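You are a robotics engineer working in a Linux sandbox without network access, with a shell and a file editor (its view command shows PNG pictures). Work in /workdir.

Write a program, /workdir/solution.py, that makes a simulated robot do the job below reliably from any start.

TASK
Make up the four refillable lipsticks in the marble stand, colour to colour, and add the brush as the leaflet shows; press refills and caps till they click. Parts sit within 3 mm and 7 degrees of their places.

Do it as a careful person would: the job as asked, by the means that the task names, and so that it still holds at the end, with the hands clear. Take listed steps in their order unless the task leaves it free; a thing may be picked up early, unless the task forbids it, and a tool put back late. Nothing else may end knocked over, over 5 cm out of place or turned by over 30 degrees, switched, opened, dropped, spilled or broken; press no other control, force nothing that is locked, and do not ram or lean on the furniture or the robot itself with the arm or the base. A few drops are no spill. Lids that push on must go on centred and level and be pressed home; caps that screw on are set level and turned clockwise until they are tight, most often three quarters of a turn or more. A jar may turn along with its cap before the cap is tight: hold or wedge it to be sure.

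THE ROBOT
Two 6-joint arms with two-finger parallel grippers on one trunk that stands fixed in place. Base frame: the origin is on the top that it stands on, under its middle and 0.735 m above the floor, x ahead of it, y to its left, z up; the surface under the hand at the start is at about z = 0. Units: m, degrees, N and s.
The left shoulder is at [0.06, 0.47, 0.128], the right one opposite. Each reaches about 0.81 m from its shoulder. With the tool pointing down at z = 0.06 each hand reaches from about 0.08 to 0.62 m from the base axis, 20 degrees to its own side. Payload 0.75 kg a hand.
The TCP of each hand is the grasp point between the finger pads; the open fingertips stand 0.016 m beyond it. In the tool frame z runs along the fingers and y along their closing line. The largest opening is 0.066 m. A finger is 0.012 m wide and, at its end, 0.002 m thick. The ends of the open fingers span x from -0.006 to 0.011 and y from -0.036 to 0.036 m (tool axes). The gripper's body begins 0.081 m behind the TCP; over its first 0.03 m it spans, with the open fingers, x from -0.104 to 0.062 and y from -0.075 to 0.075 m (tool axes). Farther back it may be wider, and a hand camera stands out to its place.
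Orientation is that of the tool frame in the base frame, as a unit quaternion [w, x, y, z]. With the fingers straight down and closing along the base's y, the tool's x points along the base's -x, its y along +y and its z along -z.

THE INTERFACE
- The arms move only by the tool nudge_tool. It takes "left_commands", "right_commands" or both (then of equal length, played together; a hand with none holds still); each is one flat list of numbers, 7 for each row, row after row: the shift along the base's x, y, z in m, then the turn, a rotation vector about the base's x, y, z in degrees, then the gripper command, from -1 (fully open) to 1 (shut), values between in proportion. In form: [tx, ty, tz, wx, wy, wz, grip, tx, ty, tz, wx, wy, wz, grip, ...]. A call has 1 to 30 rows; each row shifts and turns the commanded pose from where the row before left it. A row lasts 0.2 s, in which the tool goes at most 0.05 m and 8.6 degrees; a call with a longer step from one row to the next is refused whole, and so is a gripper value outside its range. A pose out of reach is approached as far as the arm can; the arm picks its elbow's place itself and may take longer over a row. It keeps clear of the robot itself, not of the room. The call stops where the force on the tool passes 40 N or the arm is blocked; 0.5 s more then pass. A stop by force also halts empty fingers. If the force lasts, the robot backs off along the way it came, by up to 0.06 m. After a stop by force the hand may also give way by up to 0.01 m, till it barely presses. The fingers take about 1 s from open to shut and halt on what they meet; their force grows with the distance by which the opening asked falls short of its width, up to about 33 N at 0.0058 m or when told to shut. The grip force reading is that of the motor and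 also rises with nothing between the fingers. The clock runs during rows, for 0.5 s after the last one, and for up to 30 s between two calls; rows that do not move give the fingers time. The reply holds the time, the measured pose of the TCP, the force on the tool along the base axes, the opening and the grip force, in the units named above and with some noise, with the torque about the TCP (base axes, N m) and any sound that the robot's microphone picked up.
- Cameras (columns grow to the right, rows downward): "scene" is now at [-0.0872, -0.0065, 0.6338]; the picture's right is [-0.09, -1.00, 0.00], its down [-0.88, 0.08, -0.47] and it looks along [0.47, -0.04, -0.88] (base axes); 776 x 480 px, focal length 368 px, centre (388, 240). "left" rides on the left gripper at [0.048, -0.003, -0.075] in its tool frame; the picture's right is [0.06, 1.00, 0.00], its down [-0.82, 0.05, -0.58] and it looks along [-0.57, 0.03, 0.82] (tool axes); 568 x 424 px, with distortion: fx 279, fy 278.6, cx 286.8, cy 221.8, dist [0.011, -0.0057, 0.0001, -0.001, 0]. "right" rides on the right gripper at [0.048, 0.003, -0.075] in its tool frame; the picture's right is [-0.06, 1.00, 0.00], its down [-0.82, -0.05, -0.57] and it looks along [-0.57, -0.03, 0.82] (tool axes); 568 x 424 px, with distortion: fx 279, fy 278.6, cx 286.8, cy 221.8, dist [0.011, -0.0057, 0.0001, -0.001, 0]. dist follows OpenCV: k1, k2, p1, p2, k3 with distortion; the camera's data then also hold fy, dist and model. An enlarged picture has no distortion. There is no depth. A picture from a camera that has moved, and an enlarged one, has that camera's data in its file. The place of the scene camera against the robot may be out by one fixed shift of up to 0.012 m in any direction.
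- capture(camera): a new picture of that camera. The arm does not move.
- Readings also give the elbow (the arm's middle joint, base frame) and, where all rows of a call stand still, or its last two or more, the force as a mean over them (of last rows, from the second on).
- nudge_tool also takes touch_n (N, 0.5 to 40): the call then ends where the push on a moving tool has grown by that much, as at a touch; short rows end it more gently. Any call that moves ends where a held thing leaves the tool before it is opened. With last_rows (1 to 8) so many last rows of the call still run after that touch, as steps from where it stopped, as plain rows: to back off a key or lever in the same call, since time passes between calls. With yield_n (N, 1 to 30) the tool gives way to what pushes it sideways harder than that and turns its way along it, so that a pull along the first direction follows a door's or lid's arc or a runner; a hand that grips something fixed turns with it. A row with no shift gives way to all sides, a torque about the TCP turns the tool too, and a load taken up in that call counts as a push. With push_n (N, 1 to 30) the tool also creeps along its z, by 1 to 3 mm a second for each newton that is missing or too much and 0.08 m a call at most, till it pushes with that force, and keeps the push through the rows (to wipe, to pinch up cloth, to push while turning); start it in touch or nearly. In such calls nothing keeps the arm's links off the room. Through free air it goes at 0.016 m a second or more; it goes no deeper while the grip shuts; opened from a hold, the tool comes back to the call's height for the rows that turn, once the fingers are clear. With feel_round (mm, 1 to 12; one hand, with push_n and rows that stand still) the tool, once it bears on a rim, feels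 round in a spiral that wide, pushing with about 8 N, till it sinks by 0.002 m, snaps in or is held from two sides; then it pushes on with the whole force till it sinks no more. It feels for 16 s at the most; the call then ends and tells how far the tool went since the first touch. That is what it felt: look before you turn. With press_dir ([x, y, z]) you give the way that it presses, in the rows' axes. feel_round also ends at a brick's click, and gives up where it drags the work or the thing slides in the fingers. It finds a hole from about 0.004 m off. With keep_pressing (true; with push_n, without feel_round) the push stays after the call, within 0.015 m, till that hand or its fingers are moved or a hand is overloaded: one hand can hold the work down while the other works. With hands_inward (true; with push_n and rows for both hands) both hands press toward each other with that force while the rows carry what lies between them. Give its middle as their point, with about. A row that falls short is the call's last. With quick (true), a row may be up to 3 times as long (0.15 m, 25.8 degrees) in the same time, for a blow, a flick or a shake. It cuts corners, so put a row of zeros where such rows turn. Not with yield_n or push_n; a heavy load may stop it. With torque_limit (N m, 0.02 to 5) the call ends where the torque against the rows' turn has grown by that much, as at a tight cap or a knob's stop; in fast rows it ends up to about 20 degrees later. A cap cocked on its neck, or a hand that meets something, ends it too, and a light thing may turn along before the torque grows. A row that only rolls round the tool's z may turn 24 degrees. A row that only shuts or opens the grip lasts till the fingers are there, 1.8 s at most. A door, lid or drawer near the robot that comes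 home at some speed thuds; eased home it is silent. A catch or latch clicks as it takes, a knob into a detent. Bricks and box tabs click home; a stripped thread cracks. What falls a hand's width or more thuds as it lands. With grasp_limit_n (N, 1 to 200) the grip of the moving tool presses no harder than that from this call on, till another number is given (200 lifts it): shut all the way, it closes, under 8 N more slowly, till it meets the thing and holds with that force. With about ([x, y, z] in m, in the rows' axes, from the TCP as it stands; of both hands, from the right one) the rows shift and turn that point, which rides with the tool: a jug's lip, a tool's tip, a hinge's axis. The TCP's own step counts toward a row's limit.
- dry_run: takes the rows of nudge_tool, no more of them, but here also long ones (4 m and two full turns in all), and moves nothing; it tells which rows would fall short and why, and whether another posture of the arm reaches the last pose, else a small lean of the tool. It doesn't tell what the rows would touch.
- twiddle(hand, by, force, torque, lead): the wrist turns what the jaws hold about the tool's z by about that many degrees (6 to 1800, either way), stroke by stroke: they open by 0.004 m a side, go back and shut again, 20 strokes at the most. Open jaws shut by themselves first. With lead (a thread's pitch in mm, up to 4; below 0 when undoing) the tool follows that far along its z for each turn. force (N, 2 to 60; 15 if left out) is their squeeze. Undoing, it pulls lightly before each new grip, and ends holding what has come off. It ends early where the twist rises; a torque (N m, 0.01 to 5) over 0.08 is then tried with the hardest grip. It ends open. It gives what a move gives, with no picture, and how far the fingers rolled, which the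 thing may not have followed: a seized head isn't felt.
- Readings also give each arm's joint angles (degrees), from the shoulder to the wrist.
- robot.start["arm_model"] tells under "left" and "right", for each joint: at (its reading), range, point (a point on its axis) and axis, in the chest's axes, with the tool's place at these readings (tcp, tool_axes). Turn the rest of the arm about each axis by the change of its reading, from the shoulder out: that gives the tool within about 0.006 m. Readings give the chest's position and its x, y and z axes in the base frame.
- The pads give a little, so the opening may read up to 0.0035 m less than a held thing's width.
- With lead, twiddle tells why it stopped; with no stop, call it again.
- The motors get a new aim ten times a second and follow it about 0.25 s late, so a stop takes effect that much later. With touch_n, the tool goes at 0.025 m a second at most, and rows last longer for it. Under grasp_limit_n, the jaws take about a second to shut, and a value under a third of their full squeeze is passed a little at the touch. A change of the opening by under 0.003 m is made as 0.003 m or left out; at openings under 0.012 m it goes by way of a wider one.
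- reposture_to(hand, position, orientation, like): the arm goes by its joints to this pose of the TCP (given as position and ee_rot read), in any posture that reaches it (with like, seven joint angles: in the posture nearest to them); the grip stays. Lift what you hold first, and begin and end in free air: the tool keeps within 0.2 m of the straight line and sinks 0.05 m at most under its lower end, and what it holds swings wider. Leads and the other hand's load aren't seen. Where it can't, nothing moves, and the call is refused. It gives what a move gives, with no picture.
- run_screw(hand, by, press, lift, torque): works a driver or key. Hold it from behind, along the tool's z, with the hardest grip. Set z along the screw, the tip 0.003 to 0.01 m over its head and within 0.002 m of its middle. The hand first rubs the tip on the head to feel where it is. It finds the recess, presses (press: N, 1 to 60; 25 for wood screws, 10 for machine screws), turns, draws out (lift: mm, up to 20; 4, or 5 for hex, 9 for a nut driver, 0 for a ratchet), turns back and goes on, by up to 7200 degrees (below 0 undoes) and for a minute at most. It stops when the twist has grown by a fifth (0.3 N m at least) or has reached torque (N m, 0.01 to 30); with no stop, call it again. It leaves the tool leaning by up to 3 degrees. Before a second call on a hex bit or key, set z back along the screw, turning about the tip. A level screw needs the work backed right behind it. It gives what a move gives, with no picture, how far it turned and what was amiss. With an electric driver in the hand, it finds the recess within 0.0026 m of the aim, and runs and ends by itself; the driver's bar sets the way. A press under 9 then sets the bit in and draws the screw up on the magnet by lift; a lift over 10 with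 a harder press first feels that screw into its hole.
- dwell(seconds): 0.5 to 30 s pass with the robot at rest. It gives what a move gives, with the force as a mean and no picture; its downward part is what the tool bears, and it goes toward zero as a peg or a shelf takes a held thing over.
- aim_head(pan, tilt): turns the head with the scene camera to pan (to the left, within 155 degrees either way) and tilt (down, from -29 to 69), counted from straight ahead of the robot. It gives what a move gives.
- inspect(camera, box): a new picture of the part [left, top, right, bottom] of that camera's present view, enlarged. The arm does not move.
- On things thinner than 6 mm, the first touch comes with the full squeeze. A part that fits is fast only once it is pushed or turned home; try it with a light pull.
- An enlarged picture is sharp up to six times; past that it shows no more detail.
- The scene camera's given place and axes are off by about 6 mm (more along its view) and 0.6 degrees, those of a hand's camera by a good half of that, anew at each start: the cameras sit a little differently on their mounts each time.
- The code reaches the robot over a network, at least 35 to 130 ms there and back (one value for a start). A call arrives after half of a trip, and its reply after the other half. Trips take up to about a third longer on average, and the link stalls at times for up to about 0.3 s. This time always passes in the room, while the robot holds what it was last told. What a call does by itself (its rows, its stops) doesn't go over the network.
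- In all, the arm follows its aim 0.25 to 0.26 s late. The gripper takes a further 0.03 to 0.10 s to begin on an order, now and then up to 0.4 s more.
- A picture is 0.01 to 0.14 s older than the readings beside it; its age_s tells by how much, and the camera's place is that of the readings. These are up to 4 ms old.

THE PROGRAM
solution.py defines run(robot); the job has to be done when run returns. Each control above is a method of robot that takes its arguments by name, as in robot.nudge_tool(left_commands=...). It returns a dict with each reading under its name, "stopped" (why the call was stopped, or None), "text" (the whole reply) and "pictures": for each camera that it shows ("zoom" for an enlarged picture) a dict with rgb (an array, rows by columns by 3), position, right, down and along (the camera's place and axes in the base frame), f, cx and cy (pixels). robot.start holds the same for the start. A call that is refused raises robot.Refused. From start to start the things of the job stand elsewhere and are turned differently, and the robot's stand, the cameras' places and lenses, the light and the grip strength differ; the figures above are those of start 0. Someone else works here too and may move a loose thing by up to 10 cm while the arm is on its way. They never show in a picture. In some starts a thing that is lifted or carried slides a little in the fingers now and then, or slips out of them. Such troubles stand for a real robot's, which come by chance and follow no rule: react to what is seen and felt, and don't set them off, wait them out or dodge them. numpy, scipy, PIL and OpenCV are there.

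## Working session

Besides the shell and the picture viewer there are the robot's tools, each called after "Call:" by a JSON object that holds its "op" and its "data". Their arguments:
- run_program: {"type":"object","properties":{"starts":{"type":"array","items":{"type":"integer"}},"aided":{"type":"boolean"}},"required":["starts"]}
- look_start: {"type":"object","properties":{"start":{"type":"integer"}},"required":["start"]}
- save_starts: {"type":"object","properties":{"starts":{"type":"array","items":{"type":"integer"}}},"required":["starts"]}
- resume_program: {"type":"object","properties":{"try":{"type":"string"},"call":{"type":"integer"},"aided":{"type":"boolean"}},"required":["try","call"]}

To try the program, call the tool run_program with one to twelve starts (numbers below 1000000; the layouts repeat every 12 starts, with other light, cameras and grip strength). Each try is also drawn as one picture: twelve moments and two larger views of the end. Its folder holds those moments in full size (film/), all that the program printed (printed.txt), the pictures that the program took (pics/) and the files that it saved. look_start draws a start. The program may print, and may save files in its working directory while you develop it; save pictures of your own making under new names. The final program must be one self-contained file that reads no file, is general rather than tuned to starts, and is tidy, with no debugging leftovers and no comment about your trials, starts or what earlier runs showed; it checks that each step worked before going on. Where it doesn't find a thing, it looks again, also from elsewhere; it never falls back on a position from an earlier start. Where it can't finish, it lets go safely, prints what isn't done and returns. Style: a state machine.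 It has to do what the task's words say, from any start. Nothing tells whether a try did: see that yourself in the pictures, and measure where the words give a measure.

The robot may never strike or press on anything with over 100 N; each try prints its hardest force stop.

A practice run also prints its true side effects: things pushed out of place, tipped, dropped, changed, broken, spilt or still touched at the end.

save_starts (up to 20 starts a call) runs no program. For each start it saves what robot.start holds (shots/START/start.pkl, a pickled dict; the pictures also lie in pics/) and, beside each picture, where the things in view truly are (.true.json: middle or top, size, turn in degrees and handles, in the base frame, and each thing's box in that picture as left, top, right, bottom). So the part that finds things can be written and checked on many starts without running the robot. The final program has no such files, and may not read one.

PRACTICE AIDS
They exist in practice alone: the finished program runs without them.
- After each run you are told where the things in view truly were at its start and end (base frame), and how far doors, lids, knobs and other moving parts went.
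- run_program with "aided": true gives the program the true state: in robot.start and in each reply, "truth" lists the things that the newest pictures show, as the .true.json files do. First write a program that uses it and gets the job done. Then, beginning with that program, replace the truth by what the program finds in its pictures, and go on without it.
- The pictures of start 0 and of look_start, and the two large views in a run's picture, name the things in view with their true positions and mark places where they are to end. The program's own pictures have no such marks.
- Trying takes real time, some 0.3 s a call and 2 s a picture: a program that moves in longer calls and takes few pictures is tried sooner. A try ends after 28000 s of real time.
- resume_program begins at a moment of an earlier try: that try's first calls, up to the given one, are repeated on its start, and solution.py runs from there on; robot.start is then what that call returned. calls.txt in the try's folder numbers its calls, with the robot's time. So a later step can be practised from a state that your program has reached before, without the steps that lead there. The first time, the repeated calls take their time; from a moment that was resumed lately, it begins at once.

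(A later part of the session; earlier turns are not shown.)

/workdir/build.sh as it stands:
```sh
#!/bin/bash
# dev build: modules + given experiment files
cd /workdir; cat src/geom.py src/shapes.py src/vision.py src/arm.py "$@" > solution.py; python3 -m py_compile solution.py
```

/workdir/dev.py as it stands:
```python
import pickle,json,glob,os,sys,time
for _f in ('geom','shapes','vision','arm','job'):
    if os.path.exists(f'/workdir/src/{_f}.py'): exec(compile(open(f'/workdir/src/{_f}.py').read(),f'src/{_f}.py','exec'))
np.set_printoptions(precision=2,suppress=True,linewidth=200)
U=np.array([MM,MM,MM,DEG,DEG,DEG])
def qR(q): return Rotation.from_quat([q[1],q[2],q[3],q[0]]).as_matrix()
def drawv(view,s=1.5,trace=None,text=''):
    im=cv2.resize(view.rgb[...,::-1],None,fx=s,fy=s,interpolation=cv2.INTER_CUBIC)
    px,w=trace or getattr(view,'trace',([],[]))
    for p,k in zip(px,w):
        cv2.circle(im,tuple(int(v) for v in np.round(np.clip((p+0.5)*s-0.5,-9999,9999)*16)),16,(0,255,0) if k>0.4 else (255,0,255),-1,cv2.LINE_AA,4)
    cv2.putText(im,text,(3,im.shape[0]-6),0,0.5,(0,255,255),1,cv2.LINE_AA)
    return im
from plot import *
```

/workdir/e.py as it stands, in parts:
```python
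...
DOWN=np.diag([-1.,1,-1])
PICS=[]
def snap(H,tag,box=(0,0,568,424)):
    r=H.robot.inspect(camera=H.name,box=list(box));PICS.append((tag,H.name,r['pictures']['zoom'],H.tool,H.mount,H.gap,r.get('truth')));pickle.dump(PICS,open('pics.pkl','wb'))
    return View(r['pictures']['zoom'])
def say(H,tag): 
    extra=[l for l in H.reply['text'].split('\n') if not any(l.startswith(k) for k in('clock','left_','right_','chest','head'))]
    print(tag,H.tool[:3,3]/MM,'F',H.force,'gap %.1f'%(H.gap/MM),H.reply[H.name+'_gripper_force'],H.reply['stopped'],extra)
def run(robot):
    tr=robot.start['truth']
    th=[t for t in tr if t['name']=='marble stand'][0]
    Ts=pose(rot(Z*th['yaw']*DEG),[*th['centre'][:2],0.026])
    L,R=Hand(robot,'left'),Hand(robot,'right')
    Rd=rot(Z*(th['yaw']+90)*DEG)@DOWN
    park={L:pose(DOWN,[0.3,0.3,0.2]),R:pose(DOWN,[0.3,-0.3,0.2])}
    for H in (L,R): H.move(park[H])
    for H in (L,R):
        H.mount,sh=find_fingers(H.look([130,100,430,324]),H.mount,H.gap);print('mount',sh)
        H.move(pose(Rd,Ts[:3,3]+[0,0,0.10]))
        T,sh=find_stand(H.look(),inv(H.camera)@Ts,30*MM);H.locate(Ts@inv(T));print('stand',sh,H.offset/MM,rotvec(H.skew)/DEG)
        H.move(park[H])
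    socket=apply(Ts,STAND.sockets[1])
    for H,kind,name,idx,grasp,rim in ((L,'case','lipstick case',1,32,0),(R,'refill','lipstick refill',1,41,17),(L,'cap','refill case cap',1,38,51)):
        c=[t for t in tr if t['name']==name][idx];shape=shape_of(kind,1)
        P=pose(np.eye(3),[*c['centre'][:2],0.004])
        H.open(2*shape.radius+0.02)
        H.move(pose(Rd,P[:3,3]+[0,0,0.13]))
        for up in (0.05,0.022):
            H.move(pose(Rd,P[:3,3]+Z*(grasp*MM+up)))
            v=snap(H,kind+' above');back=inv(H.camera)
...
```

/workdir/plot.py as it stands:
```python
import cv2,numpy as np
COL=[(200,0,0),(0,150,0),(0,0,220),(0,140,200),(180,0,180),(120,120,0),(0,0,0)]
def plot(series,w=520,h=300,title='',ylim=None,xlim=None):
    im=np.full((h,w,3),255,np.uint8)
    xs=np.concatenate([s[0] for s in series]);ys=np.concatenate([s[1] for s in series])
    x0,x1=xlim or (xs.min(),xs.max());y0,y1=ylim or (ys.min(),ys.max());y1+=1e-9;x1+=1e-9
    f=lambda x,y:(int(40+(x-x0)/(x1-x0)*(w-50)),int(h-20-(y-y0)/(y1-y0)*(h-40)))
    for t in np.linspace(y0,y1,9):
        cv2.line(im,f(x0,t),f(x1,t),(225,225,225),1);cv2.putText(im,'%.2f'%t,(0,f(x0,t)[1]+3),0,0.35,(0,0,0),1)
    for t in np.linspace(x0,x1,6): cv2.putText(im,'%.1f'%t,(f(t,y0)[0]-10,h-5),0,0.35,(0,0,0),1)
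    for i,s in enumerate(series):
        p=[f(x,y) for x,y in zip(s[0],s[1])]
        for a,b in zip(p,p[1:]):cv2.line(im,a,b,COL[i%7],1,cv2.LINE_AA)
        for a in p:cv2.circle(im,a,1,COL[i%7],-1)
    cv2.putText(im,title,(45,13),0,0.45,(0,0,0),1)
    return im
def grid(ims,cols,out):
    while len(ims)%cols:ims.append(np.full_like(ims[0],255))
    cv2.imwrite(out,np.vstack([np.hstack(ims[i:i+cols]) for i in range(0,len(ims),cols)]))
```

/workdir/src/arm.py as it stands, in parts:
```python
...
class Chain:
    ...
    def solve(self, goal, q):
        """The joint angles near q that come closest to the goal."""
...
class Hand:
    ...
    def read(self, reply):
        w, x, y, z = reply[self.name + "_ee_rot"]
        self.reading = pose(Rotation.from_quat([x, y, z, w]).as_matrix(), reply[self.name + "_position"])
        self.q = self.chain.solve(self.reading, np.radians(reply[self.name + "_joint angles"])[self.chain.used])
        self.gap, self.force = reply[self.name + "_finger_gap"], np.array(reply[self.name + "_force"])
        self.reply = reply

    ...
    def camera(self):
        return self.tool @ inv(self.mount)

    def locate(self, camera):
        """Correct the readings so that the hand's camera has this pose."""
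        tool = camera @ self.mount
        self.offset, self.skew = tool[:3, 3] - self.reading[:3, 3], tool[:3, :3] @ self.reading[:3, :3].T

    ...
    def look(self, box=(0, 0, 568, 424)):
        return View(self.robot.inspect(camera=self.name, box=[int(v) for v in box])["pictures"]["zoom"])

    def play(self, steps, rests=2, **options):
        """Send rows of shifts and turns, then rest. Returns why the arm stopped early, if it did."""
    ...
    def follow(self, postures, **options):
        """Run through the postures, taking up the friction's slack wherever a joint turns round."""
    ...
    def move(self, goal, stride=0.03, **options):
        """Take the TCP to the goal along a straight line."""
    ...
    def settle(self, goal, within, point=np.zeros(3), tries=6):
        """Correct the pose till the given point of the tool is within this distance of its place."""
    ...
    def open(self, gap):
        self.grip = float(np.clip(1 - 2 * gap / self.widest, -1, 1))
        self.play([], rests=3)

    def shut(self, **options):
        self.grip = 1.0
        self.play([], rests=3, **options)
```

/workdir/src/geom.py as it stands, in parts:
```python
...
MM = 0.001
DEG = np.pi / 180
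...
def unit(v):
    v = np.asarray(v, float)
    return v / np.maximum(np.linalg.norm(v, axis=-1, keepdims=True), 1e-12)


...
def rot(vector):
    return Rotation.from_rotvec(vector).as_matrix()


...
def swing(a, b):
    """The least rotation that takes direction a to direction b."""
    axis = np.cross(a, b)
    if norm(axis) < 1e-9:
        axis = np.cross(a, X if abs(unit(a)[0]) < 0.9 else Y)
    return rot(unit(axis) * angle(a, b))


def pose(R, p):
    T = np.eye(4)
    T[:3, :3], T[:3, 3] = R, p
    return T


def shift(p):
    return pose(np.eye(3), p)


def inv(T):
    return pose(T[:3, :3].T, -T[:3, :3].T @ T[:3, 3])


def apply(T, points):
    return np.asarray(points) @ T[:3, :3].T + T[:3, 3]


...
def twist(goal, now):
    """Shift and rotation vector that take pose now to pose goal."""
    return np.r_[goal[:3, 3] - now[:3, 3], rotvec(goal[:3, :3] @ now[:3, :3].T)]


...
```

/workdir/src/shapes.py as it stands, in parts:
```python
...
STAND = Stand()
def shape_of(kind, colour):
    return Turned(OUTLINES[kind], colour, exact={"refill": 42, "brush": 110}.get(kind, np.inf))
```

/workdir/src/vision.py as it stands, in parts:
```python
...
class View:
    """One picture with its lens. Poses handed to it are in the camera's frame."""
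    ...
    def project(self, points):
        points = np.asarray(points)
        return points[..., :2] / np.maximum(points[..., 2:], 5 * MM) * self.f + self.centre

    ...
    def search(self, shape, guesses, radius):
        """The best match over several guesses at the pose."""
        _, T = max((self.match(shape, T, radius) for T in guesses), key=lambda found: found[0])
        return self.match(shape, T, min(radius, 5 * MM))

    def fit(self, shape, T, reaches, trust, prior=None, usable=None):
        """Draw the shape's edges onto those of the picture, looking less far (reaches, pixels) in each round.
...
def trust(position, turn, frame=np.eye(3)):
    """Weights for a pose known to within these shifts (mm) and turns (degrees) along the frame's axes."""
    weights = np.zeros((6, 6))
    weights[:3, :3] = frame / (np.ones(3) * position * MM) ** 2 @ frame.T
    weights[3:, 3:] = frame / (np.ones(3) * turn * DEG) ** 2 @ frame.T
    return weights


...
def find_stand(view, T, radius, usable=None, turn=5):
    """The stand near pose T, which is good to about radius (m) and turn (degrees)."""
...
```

View /workdir/v/a.png

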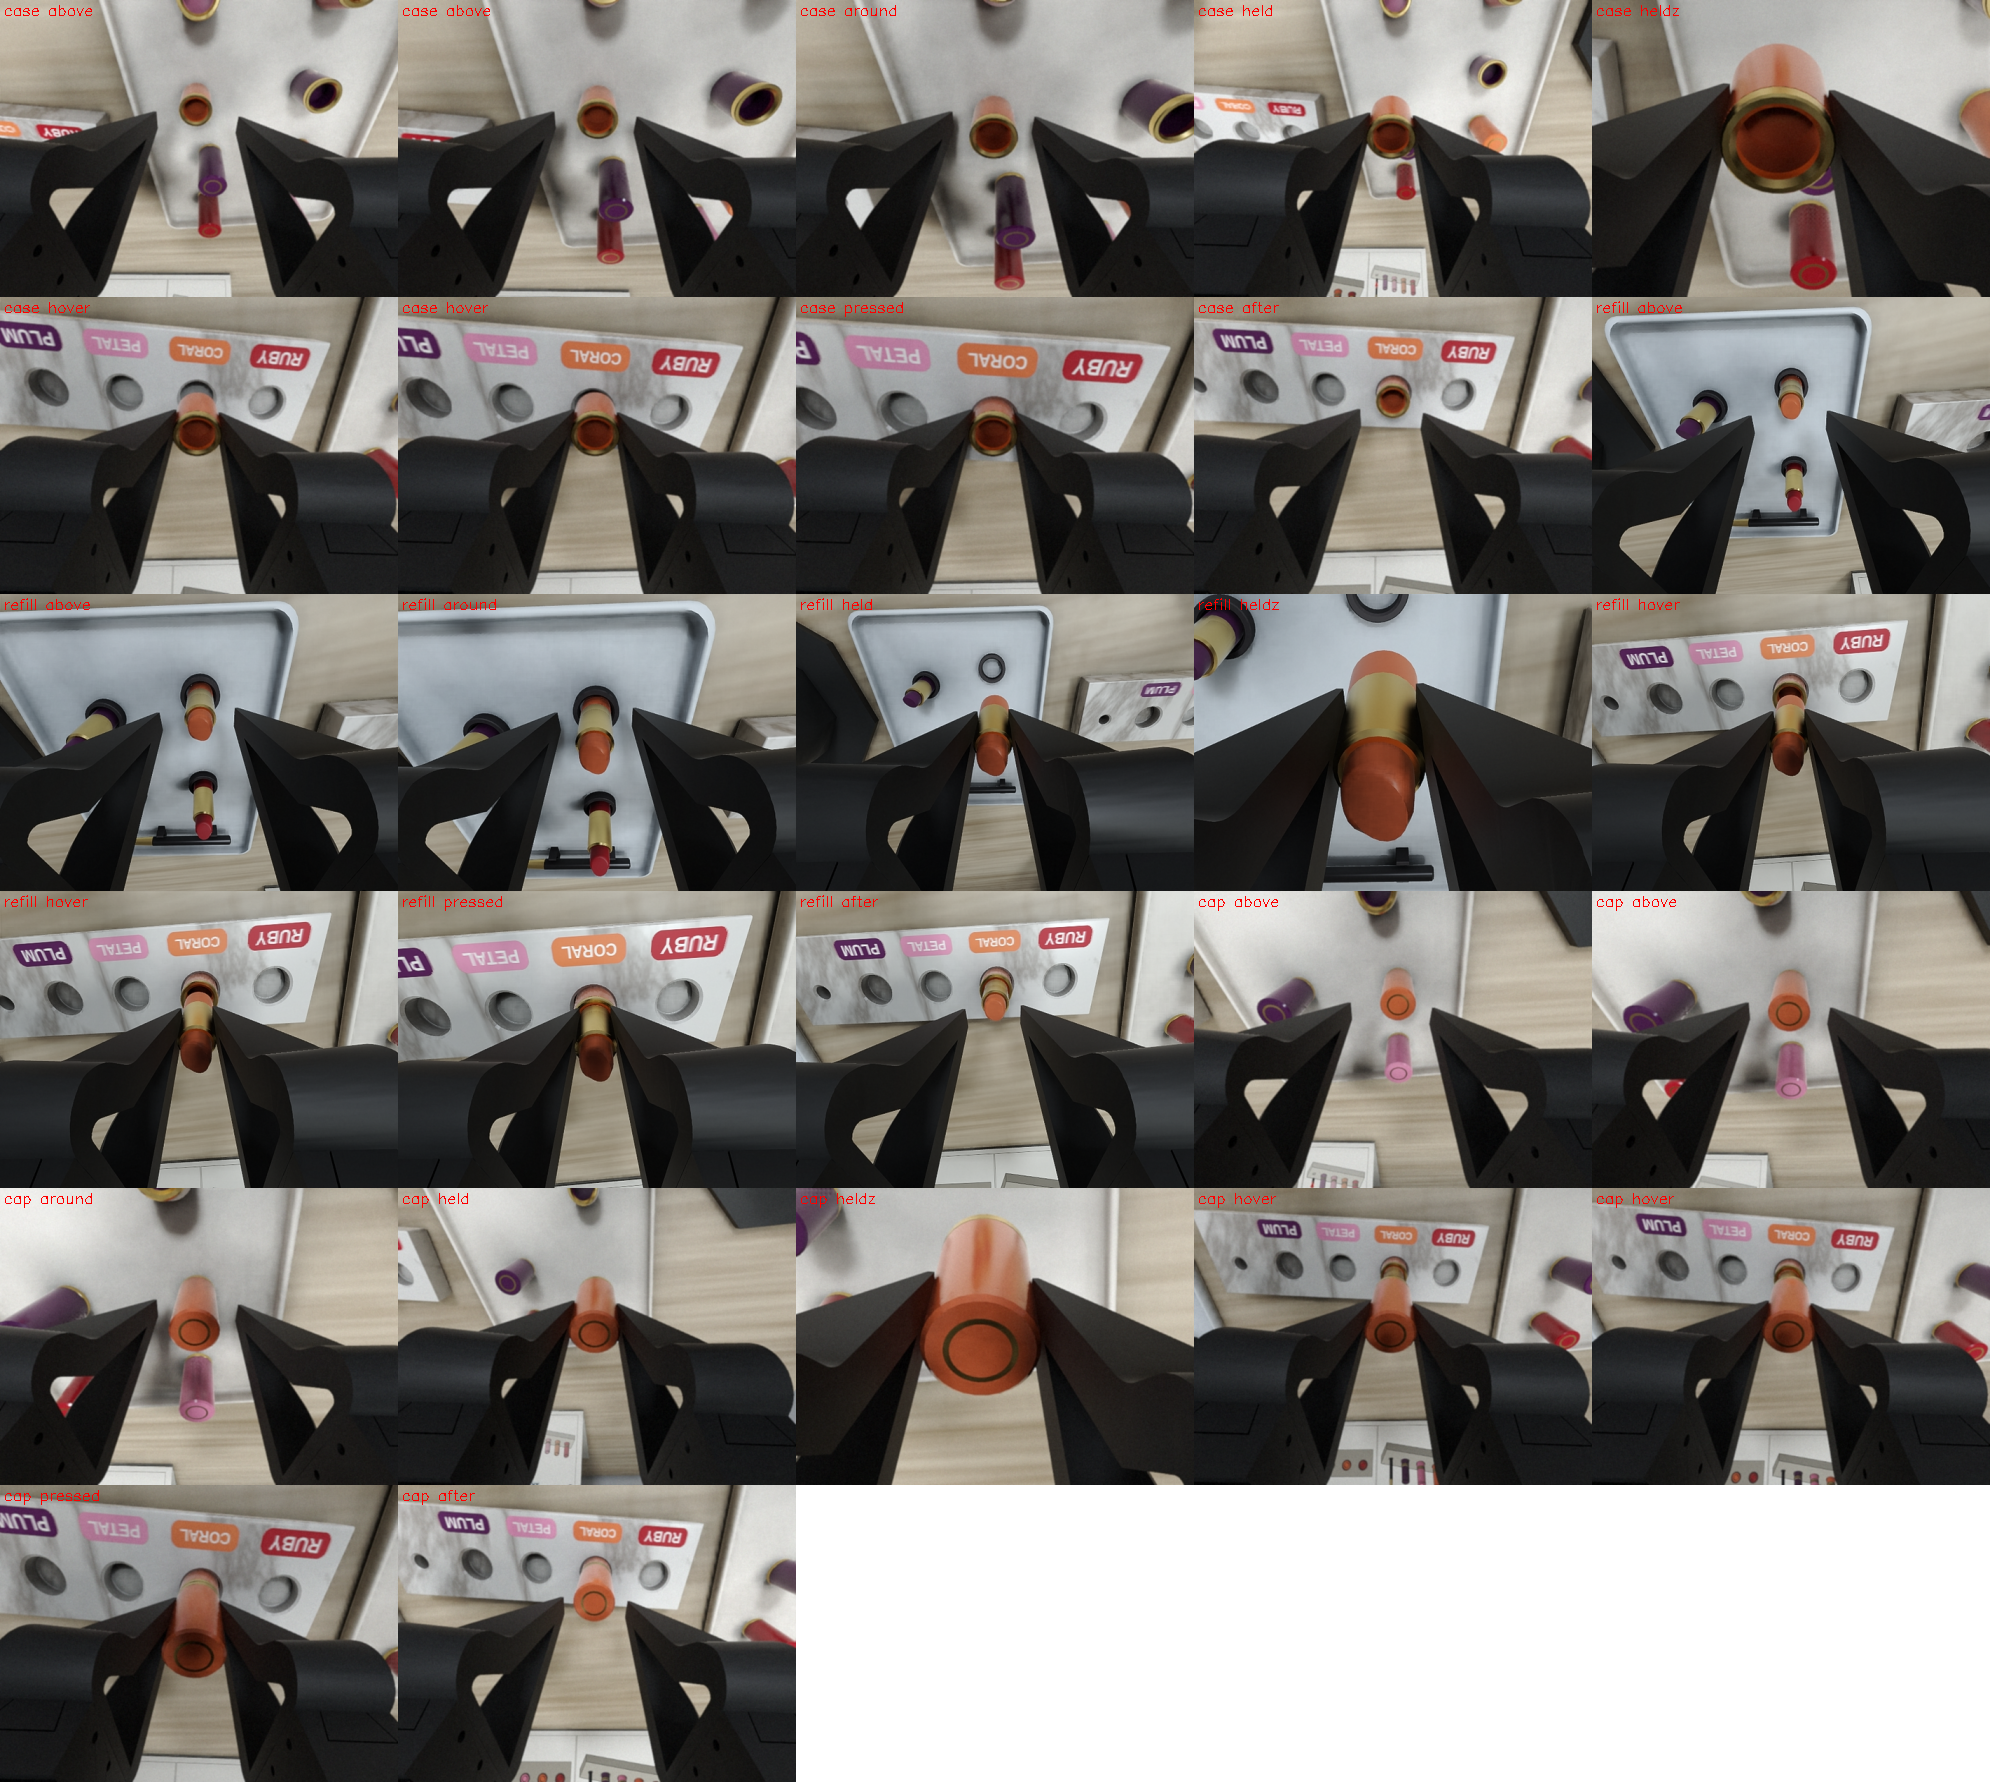

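```bash
cd /workdir && cat > an9.py <<'E'
from dev import *
P=pickle.load(open('runs/010_start0/pics.pkl','rb'))
ims=[]
for tag,n,p,tool,M,gap,tr in P:
    if 'heldz' not in tag: continue
    kind=tag.split()[0];shape=shape_of(kind,1);v=View(p)
    g={'case':32,'refill':41,'cap':38}[kind]
    held=pose(np.diag([-1.,1,-1]),[0,0,g*MM])
    T,sh=v.fit(shape,M@held,(14,9,6,4,2.5,2),trust([4,2,6],[2,5,1],M[:3,:3]))
    print(tag,sh,twist(inv(M)@T,held)/U,p['rgb'].shape,p['f'])
    im=drawv(v,1.0);ims.append(np.vstack([cv2.resize(im[80:700,250:790],None,fx=1.2,fy=1.2),cv2.resize(p['rgb'][80:700,250:790,::-1],None,fx=1.2,fy=1.2)]))
grid(ims,3,'v/a.png')
E
python3 an9.py
```

```text
case heldz 0.7450980392156863 [ 1.47 -0.2   0.06  0.77  2.05 -0.01] (421, 568, 3) 652.6
refill heldz 0.6259541984732825 [-0.5   0.15 -1.79 -0.48 -1.87 -0.  ] (421, 568, 3) 652.6
cap heldz 0.341991341991342 [ 2.6   0.18  2.53 -0.1   6.77 -0.  ] (421, 568, 3) 652.6
```

View /workdir/v/a.png

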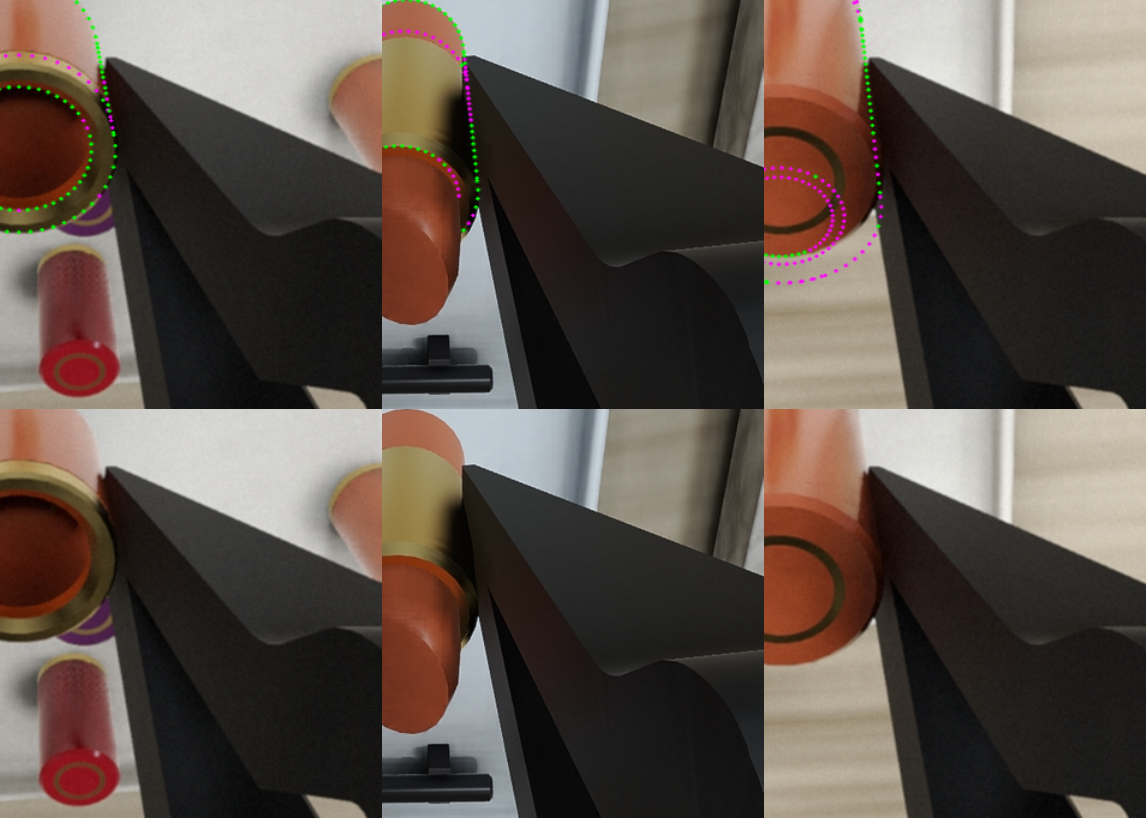

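```bash
cd /workdir && cat > an9.py <<'E'
from dev import *
P=pickle.load(open('runs/010_start0/pics.pkl','rb'))
ims=[]
for tag,n,p,tool,M,gap,tr in P:
    if 'heldz' not in tag: continue
    kind=tag.split()[0];shape=shape_of(kind,1);v=View(p)
    g={'case':32,'refill':41,'cap':38}[kind]
    res=[]
    for dz in(-8,-4,0,4,8):
      for dx in(-3,0,3):
        held=pose(np.diag([-1.,1,-1]),[dx*MM,0,(g+dz)*MM])
        T,sh=v.fit(shape,M@held,(14,9,6,4,2.5,2),trust([6,2,10],[2,5,1],M[:3,:3]));res.append((sh,T,v.trace))
    res.sort(key=lambda r:-r[0])
    for r in res[:4]: print(tag,'%.2f'%r[0],twist(inv(M)@r[1],pose(np.diag([-1.,1,-1]),[0,0,g*MM]))/U)
    sh,T,v.trace=res[0]
    im=drawv(v,2.0);ims.append(np.vstack([im[100:720,330:830],cv2.resize(p['rgb'][...,::-1],None,fx=2,fy=2,interpolation=cv2.INTER_CUBIC)[100:720,330:830]]))
grid(ims,3,'v/a.png')
E
python3 an9.py
```

```text
case heldz 0.75 [ 1.47 -0.2   0.05  0.78  2.05 -0.01]
case heldz 0.75 [ 1.47 -0.2   0.06  0.78  2.05 -0.01]
case heldz 0.75 [ 1.47 -0.2   0.06  0.77  2.05 -0.01]
case heldz 0.75 [ 1.46 -0.2   0.07  0.77  2.06 -0.01]
refill heldz 0.69 [-0.11  0.21 -2.65 -1.03  0.72  0.  ]
refill heldz 0.68 [-0.1   0.21 -2.69 -1.03  0.71  0.  ]
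refill heldz 0.63 [-0.49  0.15 -1.81 -0.48 -1.88 -0.  ]
refill heldz 0.63 [-0.5   0.15 -1.8  -0.48 -1.87 -0.  ]
cap heldz 0.66 [ 2.2   0.19  5.81 -0.18  2.59  0.  ]
cap heldz 0.66 [ 2.2   0.19  5.82 -0.18  2.59  0.  ]
cap heldz 0.66 [ 2.2   0.19  5.81 -0.18  2.59  0.  ]
cap heldz 0.66 [ 2.2   0.19  5.82 -0.18  2.59  0.  ]
```

View /workdir/v/a.png

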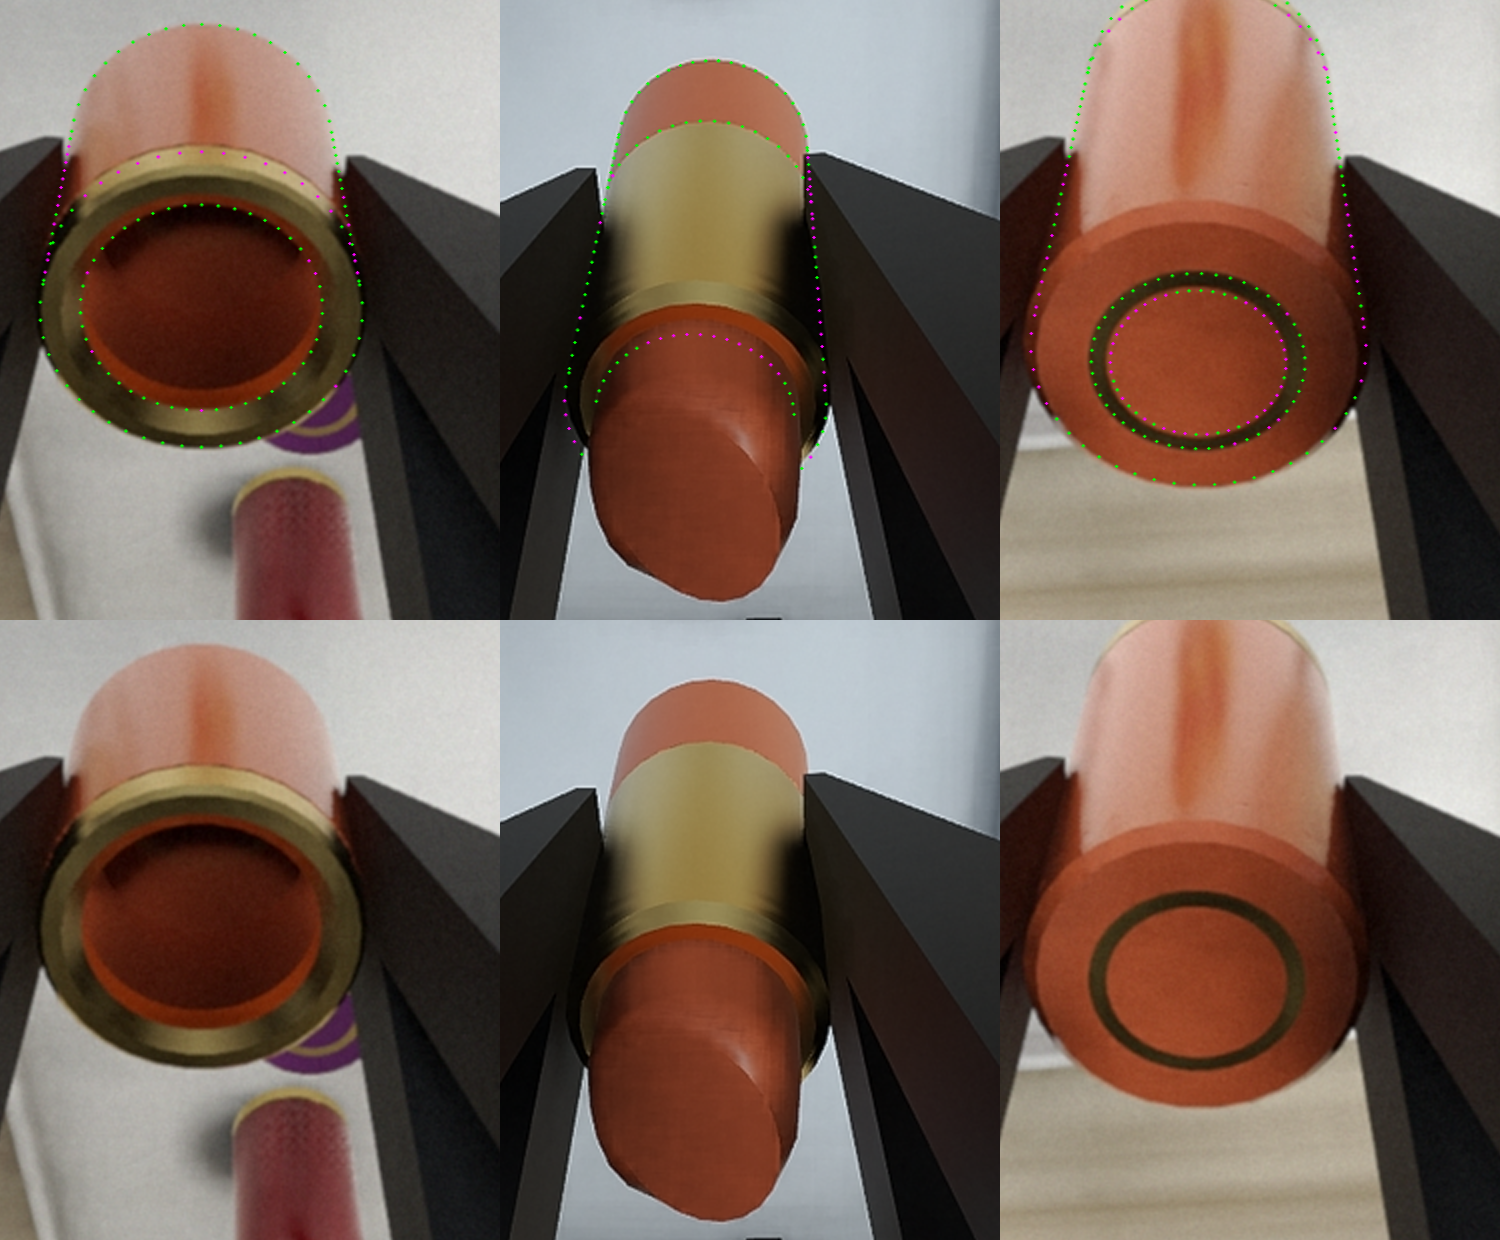

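```bash
cd /workdir && python3 - <<'E'
s=open('e.py').read()
a=s.index("    socket=apply(Ts")
s=s[:a].replace("print(tag,H.tool[:3,3]/MM,'F',H.force,'gap %.1f'%(H.gap/MM),H.reply[H.name+'_gripper_force'],H.reply['stopped'],extra)","print(tag,H.tool[:3,3]/MM,'F',H.force,'gap %.1f'%(H.gap/MM),H.reply['stopped'] or '',[e for e in extra if 'allow' not in e] or '')")+'''
    socket=apply(Ts,STAND.sockets[0])
    for H,kind,name,idx,grasp,rim in ((L,'case','lipstick case',0,32,0),(R,'refill','lipstick refill',0,41,18),(L,'cap','refill case cap',0,38,19)):
        c=[t for t in tr if t['name']==name][idx];shape=shape_of(kind,0)
        P=pose(np.eye(3),[*c['centre'][:2],0.004])
        H.open(2*shape.radius+0.02)
        H.move(pose(Rd,P[:3,3]+[0,0,0.13]))
        for up in (0.05,0.022):
            H.move(pose(Rd,P[:3,3]+Z*(grasp*MM+up)))
            v=snap(H,kind+' above');back=inv(H.camera)
            sc,T=v.search(shape,[back@P],20*MM)
            T,sh=max((v.fit(shape,shift(unit(T[:3,3])*d*MM)@T,(6,4,2.5,2),trust([20,20,5],1,back[:3,:3]),prior=back@P) for d in(-8,-4,0,4,8)),key=lambda f:f[1])
            new=H.camera@T;print(kind,'found %.2f %.2f'%(sc,sh),twist(new,P)/U);P=pose(np.eye(3),new[:3,3])
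        snap(H,kind+' abovez',(190,60,380,202))
        G=pose(Rd,P[:3,3]+Z*grasp*MM)
        H.move(G,stride=0.01);H.settle(G,1.2*MM)
        H.shut();held=inv(H.tool)@P
        H.move(shift([0,0,0.1])@G)
        v=snap(H,kind+' heldz',(170,100,410,280))
        T,sh=v.fit(shape,H.mount@held,(14,9,6,4,2.5,2),trust([4,1,4],[1,2,1],H.mount[:3,:3]));print('held %.2f'%sh,twist(inv(H.mount)@T,held)/U);held=inv(H.mount)@T
        O=R if H is L else L;sg=1 if H is L else -1
        H.move(pose(rot(-Z*90*DEG*sg)@DOWN,[0.22,0.03*sg,0.16]))
        mid=apply(H.tool@held,shape.middle)
        for tilt in (50,72,95):
            Ro=rot(X*tilt*DEG*sg)@rot(Z*90*DEG*sg)@DOWN
            g=pose(Ro,mid-Ro@np.array([0.0,0,0.095]))
            if tilt==50: O.move(shift([0,-0.05*sg,0])@g)
            O.move(g);say(O,'side')
            v=O.look();px=v.project(apply(inv(O.camera),mid))*568/v.size[0]
            snap(O,kind+' side',np.r_[px-[90,67],px+[90,67]].astype(int).tolist());PICS[-1]+=(inv(O.camera)@H.tool@held,)
        O.move(shift([0,-0.08*sg,0.03])@g);O.move(park[O])
        def goal(z,o=(0,0)):
            Rt=swing(Rd@held[:3,2],Z)@Rd
            return pose(Rt,socket+np.r_[o,z]*MM-Rt@held[:3,3])
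        H.move(goal(rim+65))
        for z in (rim+45,rim+35 if kind=='cap' else rim+5):
            H.move(goal(z),stride=0.01)
            v=snap(H,kind+' hover');T,sh=find_stand(v,inv(H.camera)@Ts,8*MM);o=H.offset;H.locate(Ts@inv(T));print('stand %.2f'%sh,(H.offset-o)/MM)
        top=z
        for o in ((0,0),(1,0),(-1,0),(0,1),(0,-1),(2,0),(-2,0),(0,2),(0,-2),(3,0),(-3,0),(0,3),(0,-3),(0,0)):
            H.move(goal(top+1,o));H.move(goal(top-2,o));H.settle(goal(top-2,o),0.5*MM,held[:3,3],tries=8);a=(apply(H.tool,held[:3,3])-socket)/MM
            H.move(goal(top-(15 if kind!='cap' else 30),o),stride=0.003);print(o,'from',a,'to',(apply(H.tool,held[:3,3])-socket)/MM,'F',H.force)
        for k in range(12):
            H.follow([H.chain.solve(shift([0,0,-0.003])@H.reading,H.q)],rests=2)
            print('  foot',(apply(H.tool,held[:3,3])-socket)/MM,end=' ');say(H,'')
            if H.reply['stopped'] or H.force[2]>{'case':8}.get(kind,24) or 'snap' in H.reply['text']:break
        H.play([np.r_[0,0,0.002,0,0,0]]*int(H.force[2]/2.6));say(H,'relaxed')
        H.open(2*shape.radius+0.01)
        H.move(shift([0,0,0.05])@H.tool,stride=0.01);snap(H,kind+' after');H.move(shift([0,0,0.03])@H.tool)
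        H.move(park[H])
'''
s=s.replace("park={L:pose(DOWN,[0.3,0.3,0.2]),R:pose(DOWN,[0.3,-0.3,0.2])}","park={L:pose(DOWN,[0.28,0.3,0.2]),R:pose(DOWN,[0.28,-0.3,0.2])}")
open('e.py','w').write(s)
E
./build.sh e.py
```

```text
(no output)
```

Call:
{"op": "run_program", "data": {"starts": [0], "aided": true}}

```text
start 0: the program ran to its end; ended at 635 s after 501 calls; force stops 0; side effects: none; picture: runs/011_start0/film.png
truly, at the start (base frame, m): marble stand middle [0.15, -0.011, 0.013], turned -98.0 degrees; lipstick case middle [0.058, 0.287, 0.019], turned -88.0 degrees; lipstick case middle [0.123, 0.197, 0.019], turned -88.0 degrees; lipstick case middle [0.059, 0.202, 0.019], turned -88.0 degrees; lipstick case middle [0.118, 0.284, 0.019], turned -88.0 degrees; short lip brush middle [0.225, -0.282, 0.017], turned -10.0 degrees; lipstick refill middle [0.154, -0.234, 0.032], turned -100.0 degrees; refill case cap middle [0.241, 0.203, 0.028], turned -88.0 degrees; lipstick refill middle [0.07, -0.219, 0.032], turned -50.0 degrees; refill case cap middle [0.18, 0.293, 0.028], turned -88.0 degrees; lipstick refill middle [0.156, -0.306, 0.032], turned 0.0 degrees; refill case cap middle [0.242, 0.289, 0.028], turned -88.0 degrees; lipstick refill middle [0.072, -0.29, 0.032], turned 50.0 degrees; refill case cap middle [0.181, 0.207, 0.028], turned -88.0 degrees; refill leaflet middle [0.523, 0.021, 0.133], turned -94.0 degrees; case tray middle [0.15, 0.246, 0.008], turned -88.0 degrees
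truly, at the end (base frame, m): marble stand middle [0.148, -0.004, 0.013], turned -96.0 degrees; lipstick case middle [0.08, 0.229, 0.019], turned -88.0 degrees; lipstick case middle [0.123, 0.197, 0.019], turned -88.0 degrees; lipstick case middle [0.063, 0.194, 0.019], turned -88.0 degrees; lipstick case middle [0.118, 0.284, 0.019], turned -88.0 degrees; short lip brush middle [0.225, -0.283, 0.017], turned -10.0 degrees; lipstick refill middle [0.179, 0.092, 0.037], turned -90.0 degrees; refill case cap middle [0.08, 0.042, 0.012], turned 147.0 degrees; lipstick refill middle [0.07, -0.22, 0.032], turned -50.0 degrees; refill case cap middle [0.18, 0.293, 0.028], turned -88.0 degrees; lipstick refill middle [0.156, -0.307, 0.032], turned 0.0 degrees; refill case cap middle [0.242, 0.289, 0.028], turned -88.0 degrees; lipstick refill middle [0.072, -0.291, 0.032], turned 50.0 degrees; refill case cap middle [0.181, 0.207, 0.028], turned -88.0 degrees; refill tray middle [0.137, -0.268, 0.009], turned -100.0 degrees; case tray middle [0.149, 0.246, 0.008], turned -88.0 degrees
9]  [169.61  83.66  52.47] F [2.4 8.1 3.8] gap 15.4  
  foot [ -1.67   1.41 -12.29]  [169.61  83.66  52.47] F [1.8 8.8 5.1] gap 15.4  
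relaxed [169.61  83.66  52.47] F [1.2 6.8 1.6] gap 15.4  
cap found 0.71 0.82 [-0.02  2.95 -2.03  0.38  1.07 -0.  ]
cap found 0.77 0.84 [-0.51 -1.32  0.99  0.08  1.33  0.  ]
held 0.78 [ 0.77  0.68 -1.83 -0.43  1.04  0.01]
side [221.61 -48.54 192.87] F [-2.6 -8.6 -1.2] gap 27.5  
side [219.81 -57.04 177.87] F [ 3.8  3.9 -0.1] gap 27.5  
side [220.71 -64.64 129.87] F [1.1 1.  1.5] gap 27.5  
stand 0.76 [ 2.13 -6.91  0.11]
stand 0.76 [-0.08 -0.38  0.12]
(0, 0) from [-0.74 -0.85 50.72] to [-0.38 -1.72 29.13] F [ 0.4 -1.1  8.6]
(1, 0) from [ 1.71  0.15 53.02] to [-0.03 -2.7  28.63] F [ 0.  -0.9 10.1]
(-1, 0) from [-1.21 -1.09 52.02] to [-0.89  0.74 24.62] F [ 1.2 -1.   1.6]
(0, 1) from [-0.5   1.82 50.62] to [-0.72 -0.23 26.72] F [ 0.3 -0.8  5.8]
(0, -1) from [-0.04 -0.53 51.72] to [-0.36 -1.87 27.03] F [-0.1 -0.7  6.9]
(2, 0) from [ 1.57 -0.2  51.92] to [ 3.08 -1.65 27.52] F [-0.3 -0.9  7.4]
(-2, 0) from [-1.3   0.24 52.32] to [-1.37 -0.67 24.33] F [ 0.8 -1.5  2.1]
(0, 2) from [ 0.35  1.79 52.03] to [ 0.79  0.5  27.53] F [ 0.5 -1.8  4. ]
(0, -2) from [ 0.14 -1.61 52.23] to [-0.03 -1.39 23.92] F [-0.4 -1.9  2.8]
(3, 0) from [ 2.85 -0.25 52.23] to [ 3.24 -0.37 25.22] F [-0.7 -2.   3. ]
(-3, 0) from [-3.27 -0.03 51.52] to [ 2.22 -2.45 30.94] F [ 2.  -2.   6.8]
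(0, 3) from [ 0.18  2.95 52.22] to [-0.21  3.41 24.82] F [-0.5 -0.9  2.1]
(0, -3) from [ 0.15 -3.13 52.83] to [-0.21 -1.81 23.82] F [-0.2 -1.2  1.6]
(0, 0) from [ 0.02  0.3  51.72] to [-0.01  1.09 24.52] F [0.6 0.3 1.4]
  foot [-0.01  0.42 21.92]  [168.79  83.84  84.7 ] F [ 1.2 -1.6  2.1] gap 22.4  
  foot [-0.1   0.19 18.42]  [168.69  83.54  81.2 ] F [ 0.6 -0.1  1.8] gap 22.4  
  foot [-0.1   0.29 15.92]  [168.69  83.64  78.7 ] F [ 0.4 -0.5  4.7] gap 22.4  
  foot [-0.21 -0.29 15.72]  [168.59  83.14  78.5 ] F [ 0.7  0.4 10.8] gap 22.4  
  foot [-0.42 -0.71 15.73]  [168.39  82.94  78.5 ] F [ 0.   0.7 15.4] gap 22.4  
  foot [-0.39 -1.94 15.33]  [168.29  81.94  78.1 ] F [-0.6  2.1 17. ] gap 22.4  
  foot [-1.05 -3.4  15.34]  [167.49  80.64  78.1 ] F [-0.2  1.4 18.9] gap 22.4  
  foot [-1.   -4.73 15.14]  [167.49  79.54  77.9 ] F [-1.3  3.2 21. ] gap 22.4  
  foot [-2.41 -5.77 13.85]  [166.09  78.64  76.6 ] F [-2.6  4.1 23.8] gap 22.4  
  foot [-6.11 -5.12 10.84]  [162.59  79.14  73.6 ] F [-4.5  5.3 24.8] gap 22.4  
relaxed [161.39  84.44  73.4 ] F [-2.2  3.   2.4] gap 22.4
```

```bash
cd /workdir; cut -c1-130 runs/011_start0/printed.txt | head -75; python3 - <<'E'
from dev import *
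P=pickle.load(open('runs/011_start0/pics.pkl','rb'))
ims=[]
for p in P:
    im=cv2.resize(p[2]['rgb'][...,::-1],(320,240),interpolation=cv2.INTER_AREA);cv2.putText(im,p[0],(3,15),0,0.5,(0,0,255),1);ims.append(im)
grid(ims,5,'v/a.png')
E
```

```text
mount 1.0
stand 0.6896551724137931 [-7.69 -1.95  4.78] [-2.77  3.98  0.92]
mount 1.0
stand 0.8377281947261663 [ 2.53 -1.36  0.36] [-0.85 -0.55  3.62]
case found 0.00 0.19 [-25.07 -22.3   -0.22   0.61  -2.21  -0.  ]
case found 0.21 0.34 [ 28.53 -30.94   7.    -0.28   1.03   0.01]
held 0.21 [-1.15 -0.16 -0.01  0.03 -1.3   0.  ]
side [219.43 -43.96 195.06] F [-1.6 -4.4 -1.9] gap 65.9  
side [220.33 -62.06 169.16] F [ 2.1  3.1 -2.5] gap 65.9  
side [220.53 -65.16 125.66] F [0.9 0.6 0.8] gap 65.9  
stand 0.75 [-3.11 -0.72 -1.16]
stand 0.69 [ 2.63  0.69 -0.75]
(0, 0) from [-0.27  0.11  2.35] to [-0.13  0.41 -8.85] F [-0.4 -1.2  1.9]
(1, 0) from [ 0.6  -0.84  3.34] to [ 2.09 -0.42 -8.15] F [0.3 0.3 1.5]
(-1, 0) from [-1.43  0.01  2.95] to [-0.16  0.05 -9.26] F [ 0.1 -2.1  2. ]
(0, 1) from [-0.29  0.64  3.24] to [ 1.65  2.2  -9.65] F [ 0.6 -0.7  2.3]
(0, -1) from [ 0.43 -1.03  2.94] to [ 1.19 -0.72 -9.75] F [ 1.3 -0.4  2.1]
(2, 0) from [2.41 0.04 3.44] to [ 2.55  0.94 -8.75] F [ 0.2 -1.6  2.1]
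(-2, 0) from [-2.06  0.11  2.55] to [-2.42  0.11 -9.25] F [1.1 0.  1.3]
(0, 2) from [0.76 0.44 4.45] to [ -0.44   3.46 -10.05] F [ 0.7 -0.5  1.7]
(0, -2) from [-0.05 -2.37  3.25] to [ 1.93 -1.48 -8.75] F [ 0.6 -1.7  1.9]
(3, 0) from [ 2.84 -0.22  2.44] to [ 2.16  0.99 -9.45] F [0.9 0.1 1.8]
(-3, 0) from [-3.01  0.28  2.55] to [-3.99  0.89 -9.85] F [ 0.9 -1.2  2. ]
(0, 3) from [-0.51  3.55  3.35] to [ 1.18  4.29 -9.75] F [ 0.  -1.   2.3]
(0, -3) from [-0.11 -2.73  2.45] to [ -1.14  -0.49 -11.86] F [-0.8  0.3  0.4]
(0, 0) from [ 0.27 -0.22  2.55] to [ 0.27  0.81 -9.05] F [ 0.4 -1.3  2.5]
  foot [  0.1    1.02 -12.66]  [168.34  84.02  44.77] F [-0.2 -0.9  2.3] gap 0.0  
  foot [  0.2    0.82 -15.76]  [168.44  83.82  41.67] F [-0.4 -1.6  3. ] gap 0.0  
  foot [ -0.1    1.12 -18.16]  [168.14  84.12  39.27] F [-0.2 -0.3  1.9] gap 0.0  
  foot [  0.3    0.72 -21.76]  [168.54  83.72  35.67] F [-0.5 -1.1  1.5] gap 0.0  
  foot [  0.04   1.49 -24.76]  [168.34  84.42  32.67] F [ 0.  -0.3  2.1] gap 0.0  
  foot [  0.2    0.72 -26.26]  [168.44  83.72  31.17] F [-0.4 -0.9  7.8] gap 0.0  
  foot [  0.2    0.73 -26.26]  [168.44  83.72  31.17] F [-0.1  0.7 12.5] gap 0.0  
relaxed [168.24  85.52  31.27] F [ 0.   0.  -0.4] gap 0.0  
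refill found 0.67 0.88 [ 0.8   0.94 -1.25 -0.23 -1.08 -0.  ]
refill found 0.66 0.85 [ 0.79 -0.49 -1.14 -0.11 -1.5   0.  ]
held 0.63 [ 0.45 -0.79 -1.32  0.2  -1.6   0.01]
side [231.44  52.22 194.07] F [-1.5 23.7 -1.7] gap 33.9  
side [209.54  49.62 179.67] F [ 2.8 -4.  -0.1] gap 33.9  
side [222.34  63.52 128.97] F [ 2.  -0.6  1.7] gap 33.9  
stand 0.87 [ 3.13 -7.37  0.3 ]
stand 0.86 [ 0.85 -0.21  0.01]
(0, 0) from [-0.44  0.15 21.2 ] to [-0.46 -0.47  8.3 ] F [ 2.4 11.7  0.4]
(1, 0) from [ 0.84  0.14 20.8 ] to [ 0.04 -3.1   0.5 ] F [2.1 5.1 0.7]
(-1, 0) from [ 0.05  0.11 21.9 ] to [ 0.05 -0.31  8.9 ] F [ 2.1 12.8 -0.4]
(0, 1) from [ 0.66  1.26 19.4 ] to [-0.13 -0.15  9.2 ] F [ 3.1 12.5  0.4]
(0, -1) from [-0.13 -1.25 20.4 ] to [-0.12 -1.72  7.9 ] F [0.1 1.5 1.8]
(2, 0) from [ 2.1   0.   20.81] to [ 2.96  1.24 10.6 ] F [ 3.1 10.3  1.7]
(-2, 0) from [-2.14  0.44 20.9 ] to [-2.43  0.72  8.2 ] F [ 2.8  5.4 -1.2]
(0, 2) from [ 0.43  2.21 21.  ] to [-0.33  1.91  8.5 ] F [ 1.2 12.8 -0.1]
(0, -2) from [ 0.04 -1.48 20.7 ] to [-0.84 -1.67  9.5 ] F [ 2.9 12.5  0.1]
(3, 0) from [ 2.14 -1.84 19.1 ] to [ 2.03  1.55 10.51] F [ 1.5  7.9 -1.4]
(-3, 0) from [-3.71  1.32 21.7 ] to [-2.47  0.97  9.39] F [ 2.8 12.4  0.3]
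(0, 3) from [-0.26  1.08 18.5 ] to [0.23 3.09 8.  ] F [ 2.8 11.5  0.6]
(0, -3) from [ 0.86 -4.02 20.59] to [-0.73 -3.09  9.2 ] F [ 1.8 11.7  0.3]
(0, 0) from [ 1.57 -0.29 20.09] to [-0.33  0.5   9.1 ] F [2.6 9.7 0.6]
  foot [-0.64 -0.15  4.6 ]  [170.61  82.96  69.37] F [ 2.4 11.3 -0.4] gap 15.4  
  foot [-0.33  0.61  3.8 ]  [170.91  83.56  68.57] F [ 1.9 10.2  0.6] gap 15.4  
  foot [-0.84 -0.17 -1.5 ]  [170.41  82.86  63.27] F [ 1.3  7.7 -1.3] gap 15.4  
  foot [-0.83  0.31 -1.9 ]  [170.41  83.26  62.87] F [ 2.3 11.2  0.7] gap 15.4  
  foot [-1.23  0.21 -4.7 ]  [170.01  83.16  60.07] F [ 3.  10.5 -0.2] gap 15.4  
  foot [-1.03  0.38 -6.  ]  [170.21  83.26  58.77] F [2.  9.3 0. ] gap 15.4  
  foot [-1.33  0.28 -9.2 ]  [169.91  83.16  55.57] F [2.3 9.8 0.7] gap 15.4  
  foot [ -1.7    0.47 -12.29]  [169.61  83.26  52.47] F [ 2.1 11.1  0.4] gap 15.4  
  foot [ -1.69   0.72 -12.29]  [169.61  83.36  52.47] F [1.8 9.3 1.8] gap 15.4  
  foot [ -1.69   1.1  -12.29]  [169.61  83.66  52.47] F [1.7 9.7 3.6] gap 15.4  
  foot [ -1.68   1.33 -12.29]  [169.61  83.66  52.47] F [2.4 8.1 3.8] gap 15.4  
  foot [ -1.67   1.41 -12.29]  [169.61  83.66  52.47] F [1.8 8.8 5.1] gap 15.4  
relaxed [169.61  83.66  52.47] F [1.2 6.8 1.6] gap 15.4  
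cap found 0.71 0.82 [-0.02  2.95 -2.03  0.38  1.07 -0.  ]
cap found 0.77 0.84 [-0.51 -1.32  0.99  0.08  1.33  0.  ]
held 0.78 [ 0.77  0.68 -1.83 -0.43  1.04  0.01]
side [221.61 -48.54 192.87] F [-2.6 -8.6 -1.2] gap 27.5  
side [219.81 -57.04 177.87] F [ 3.8  3.9 -0.1] gap 27.5  
side [220.71 -64.64 129.87] F [1.1 1.  1.5] gap 27.5  
```

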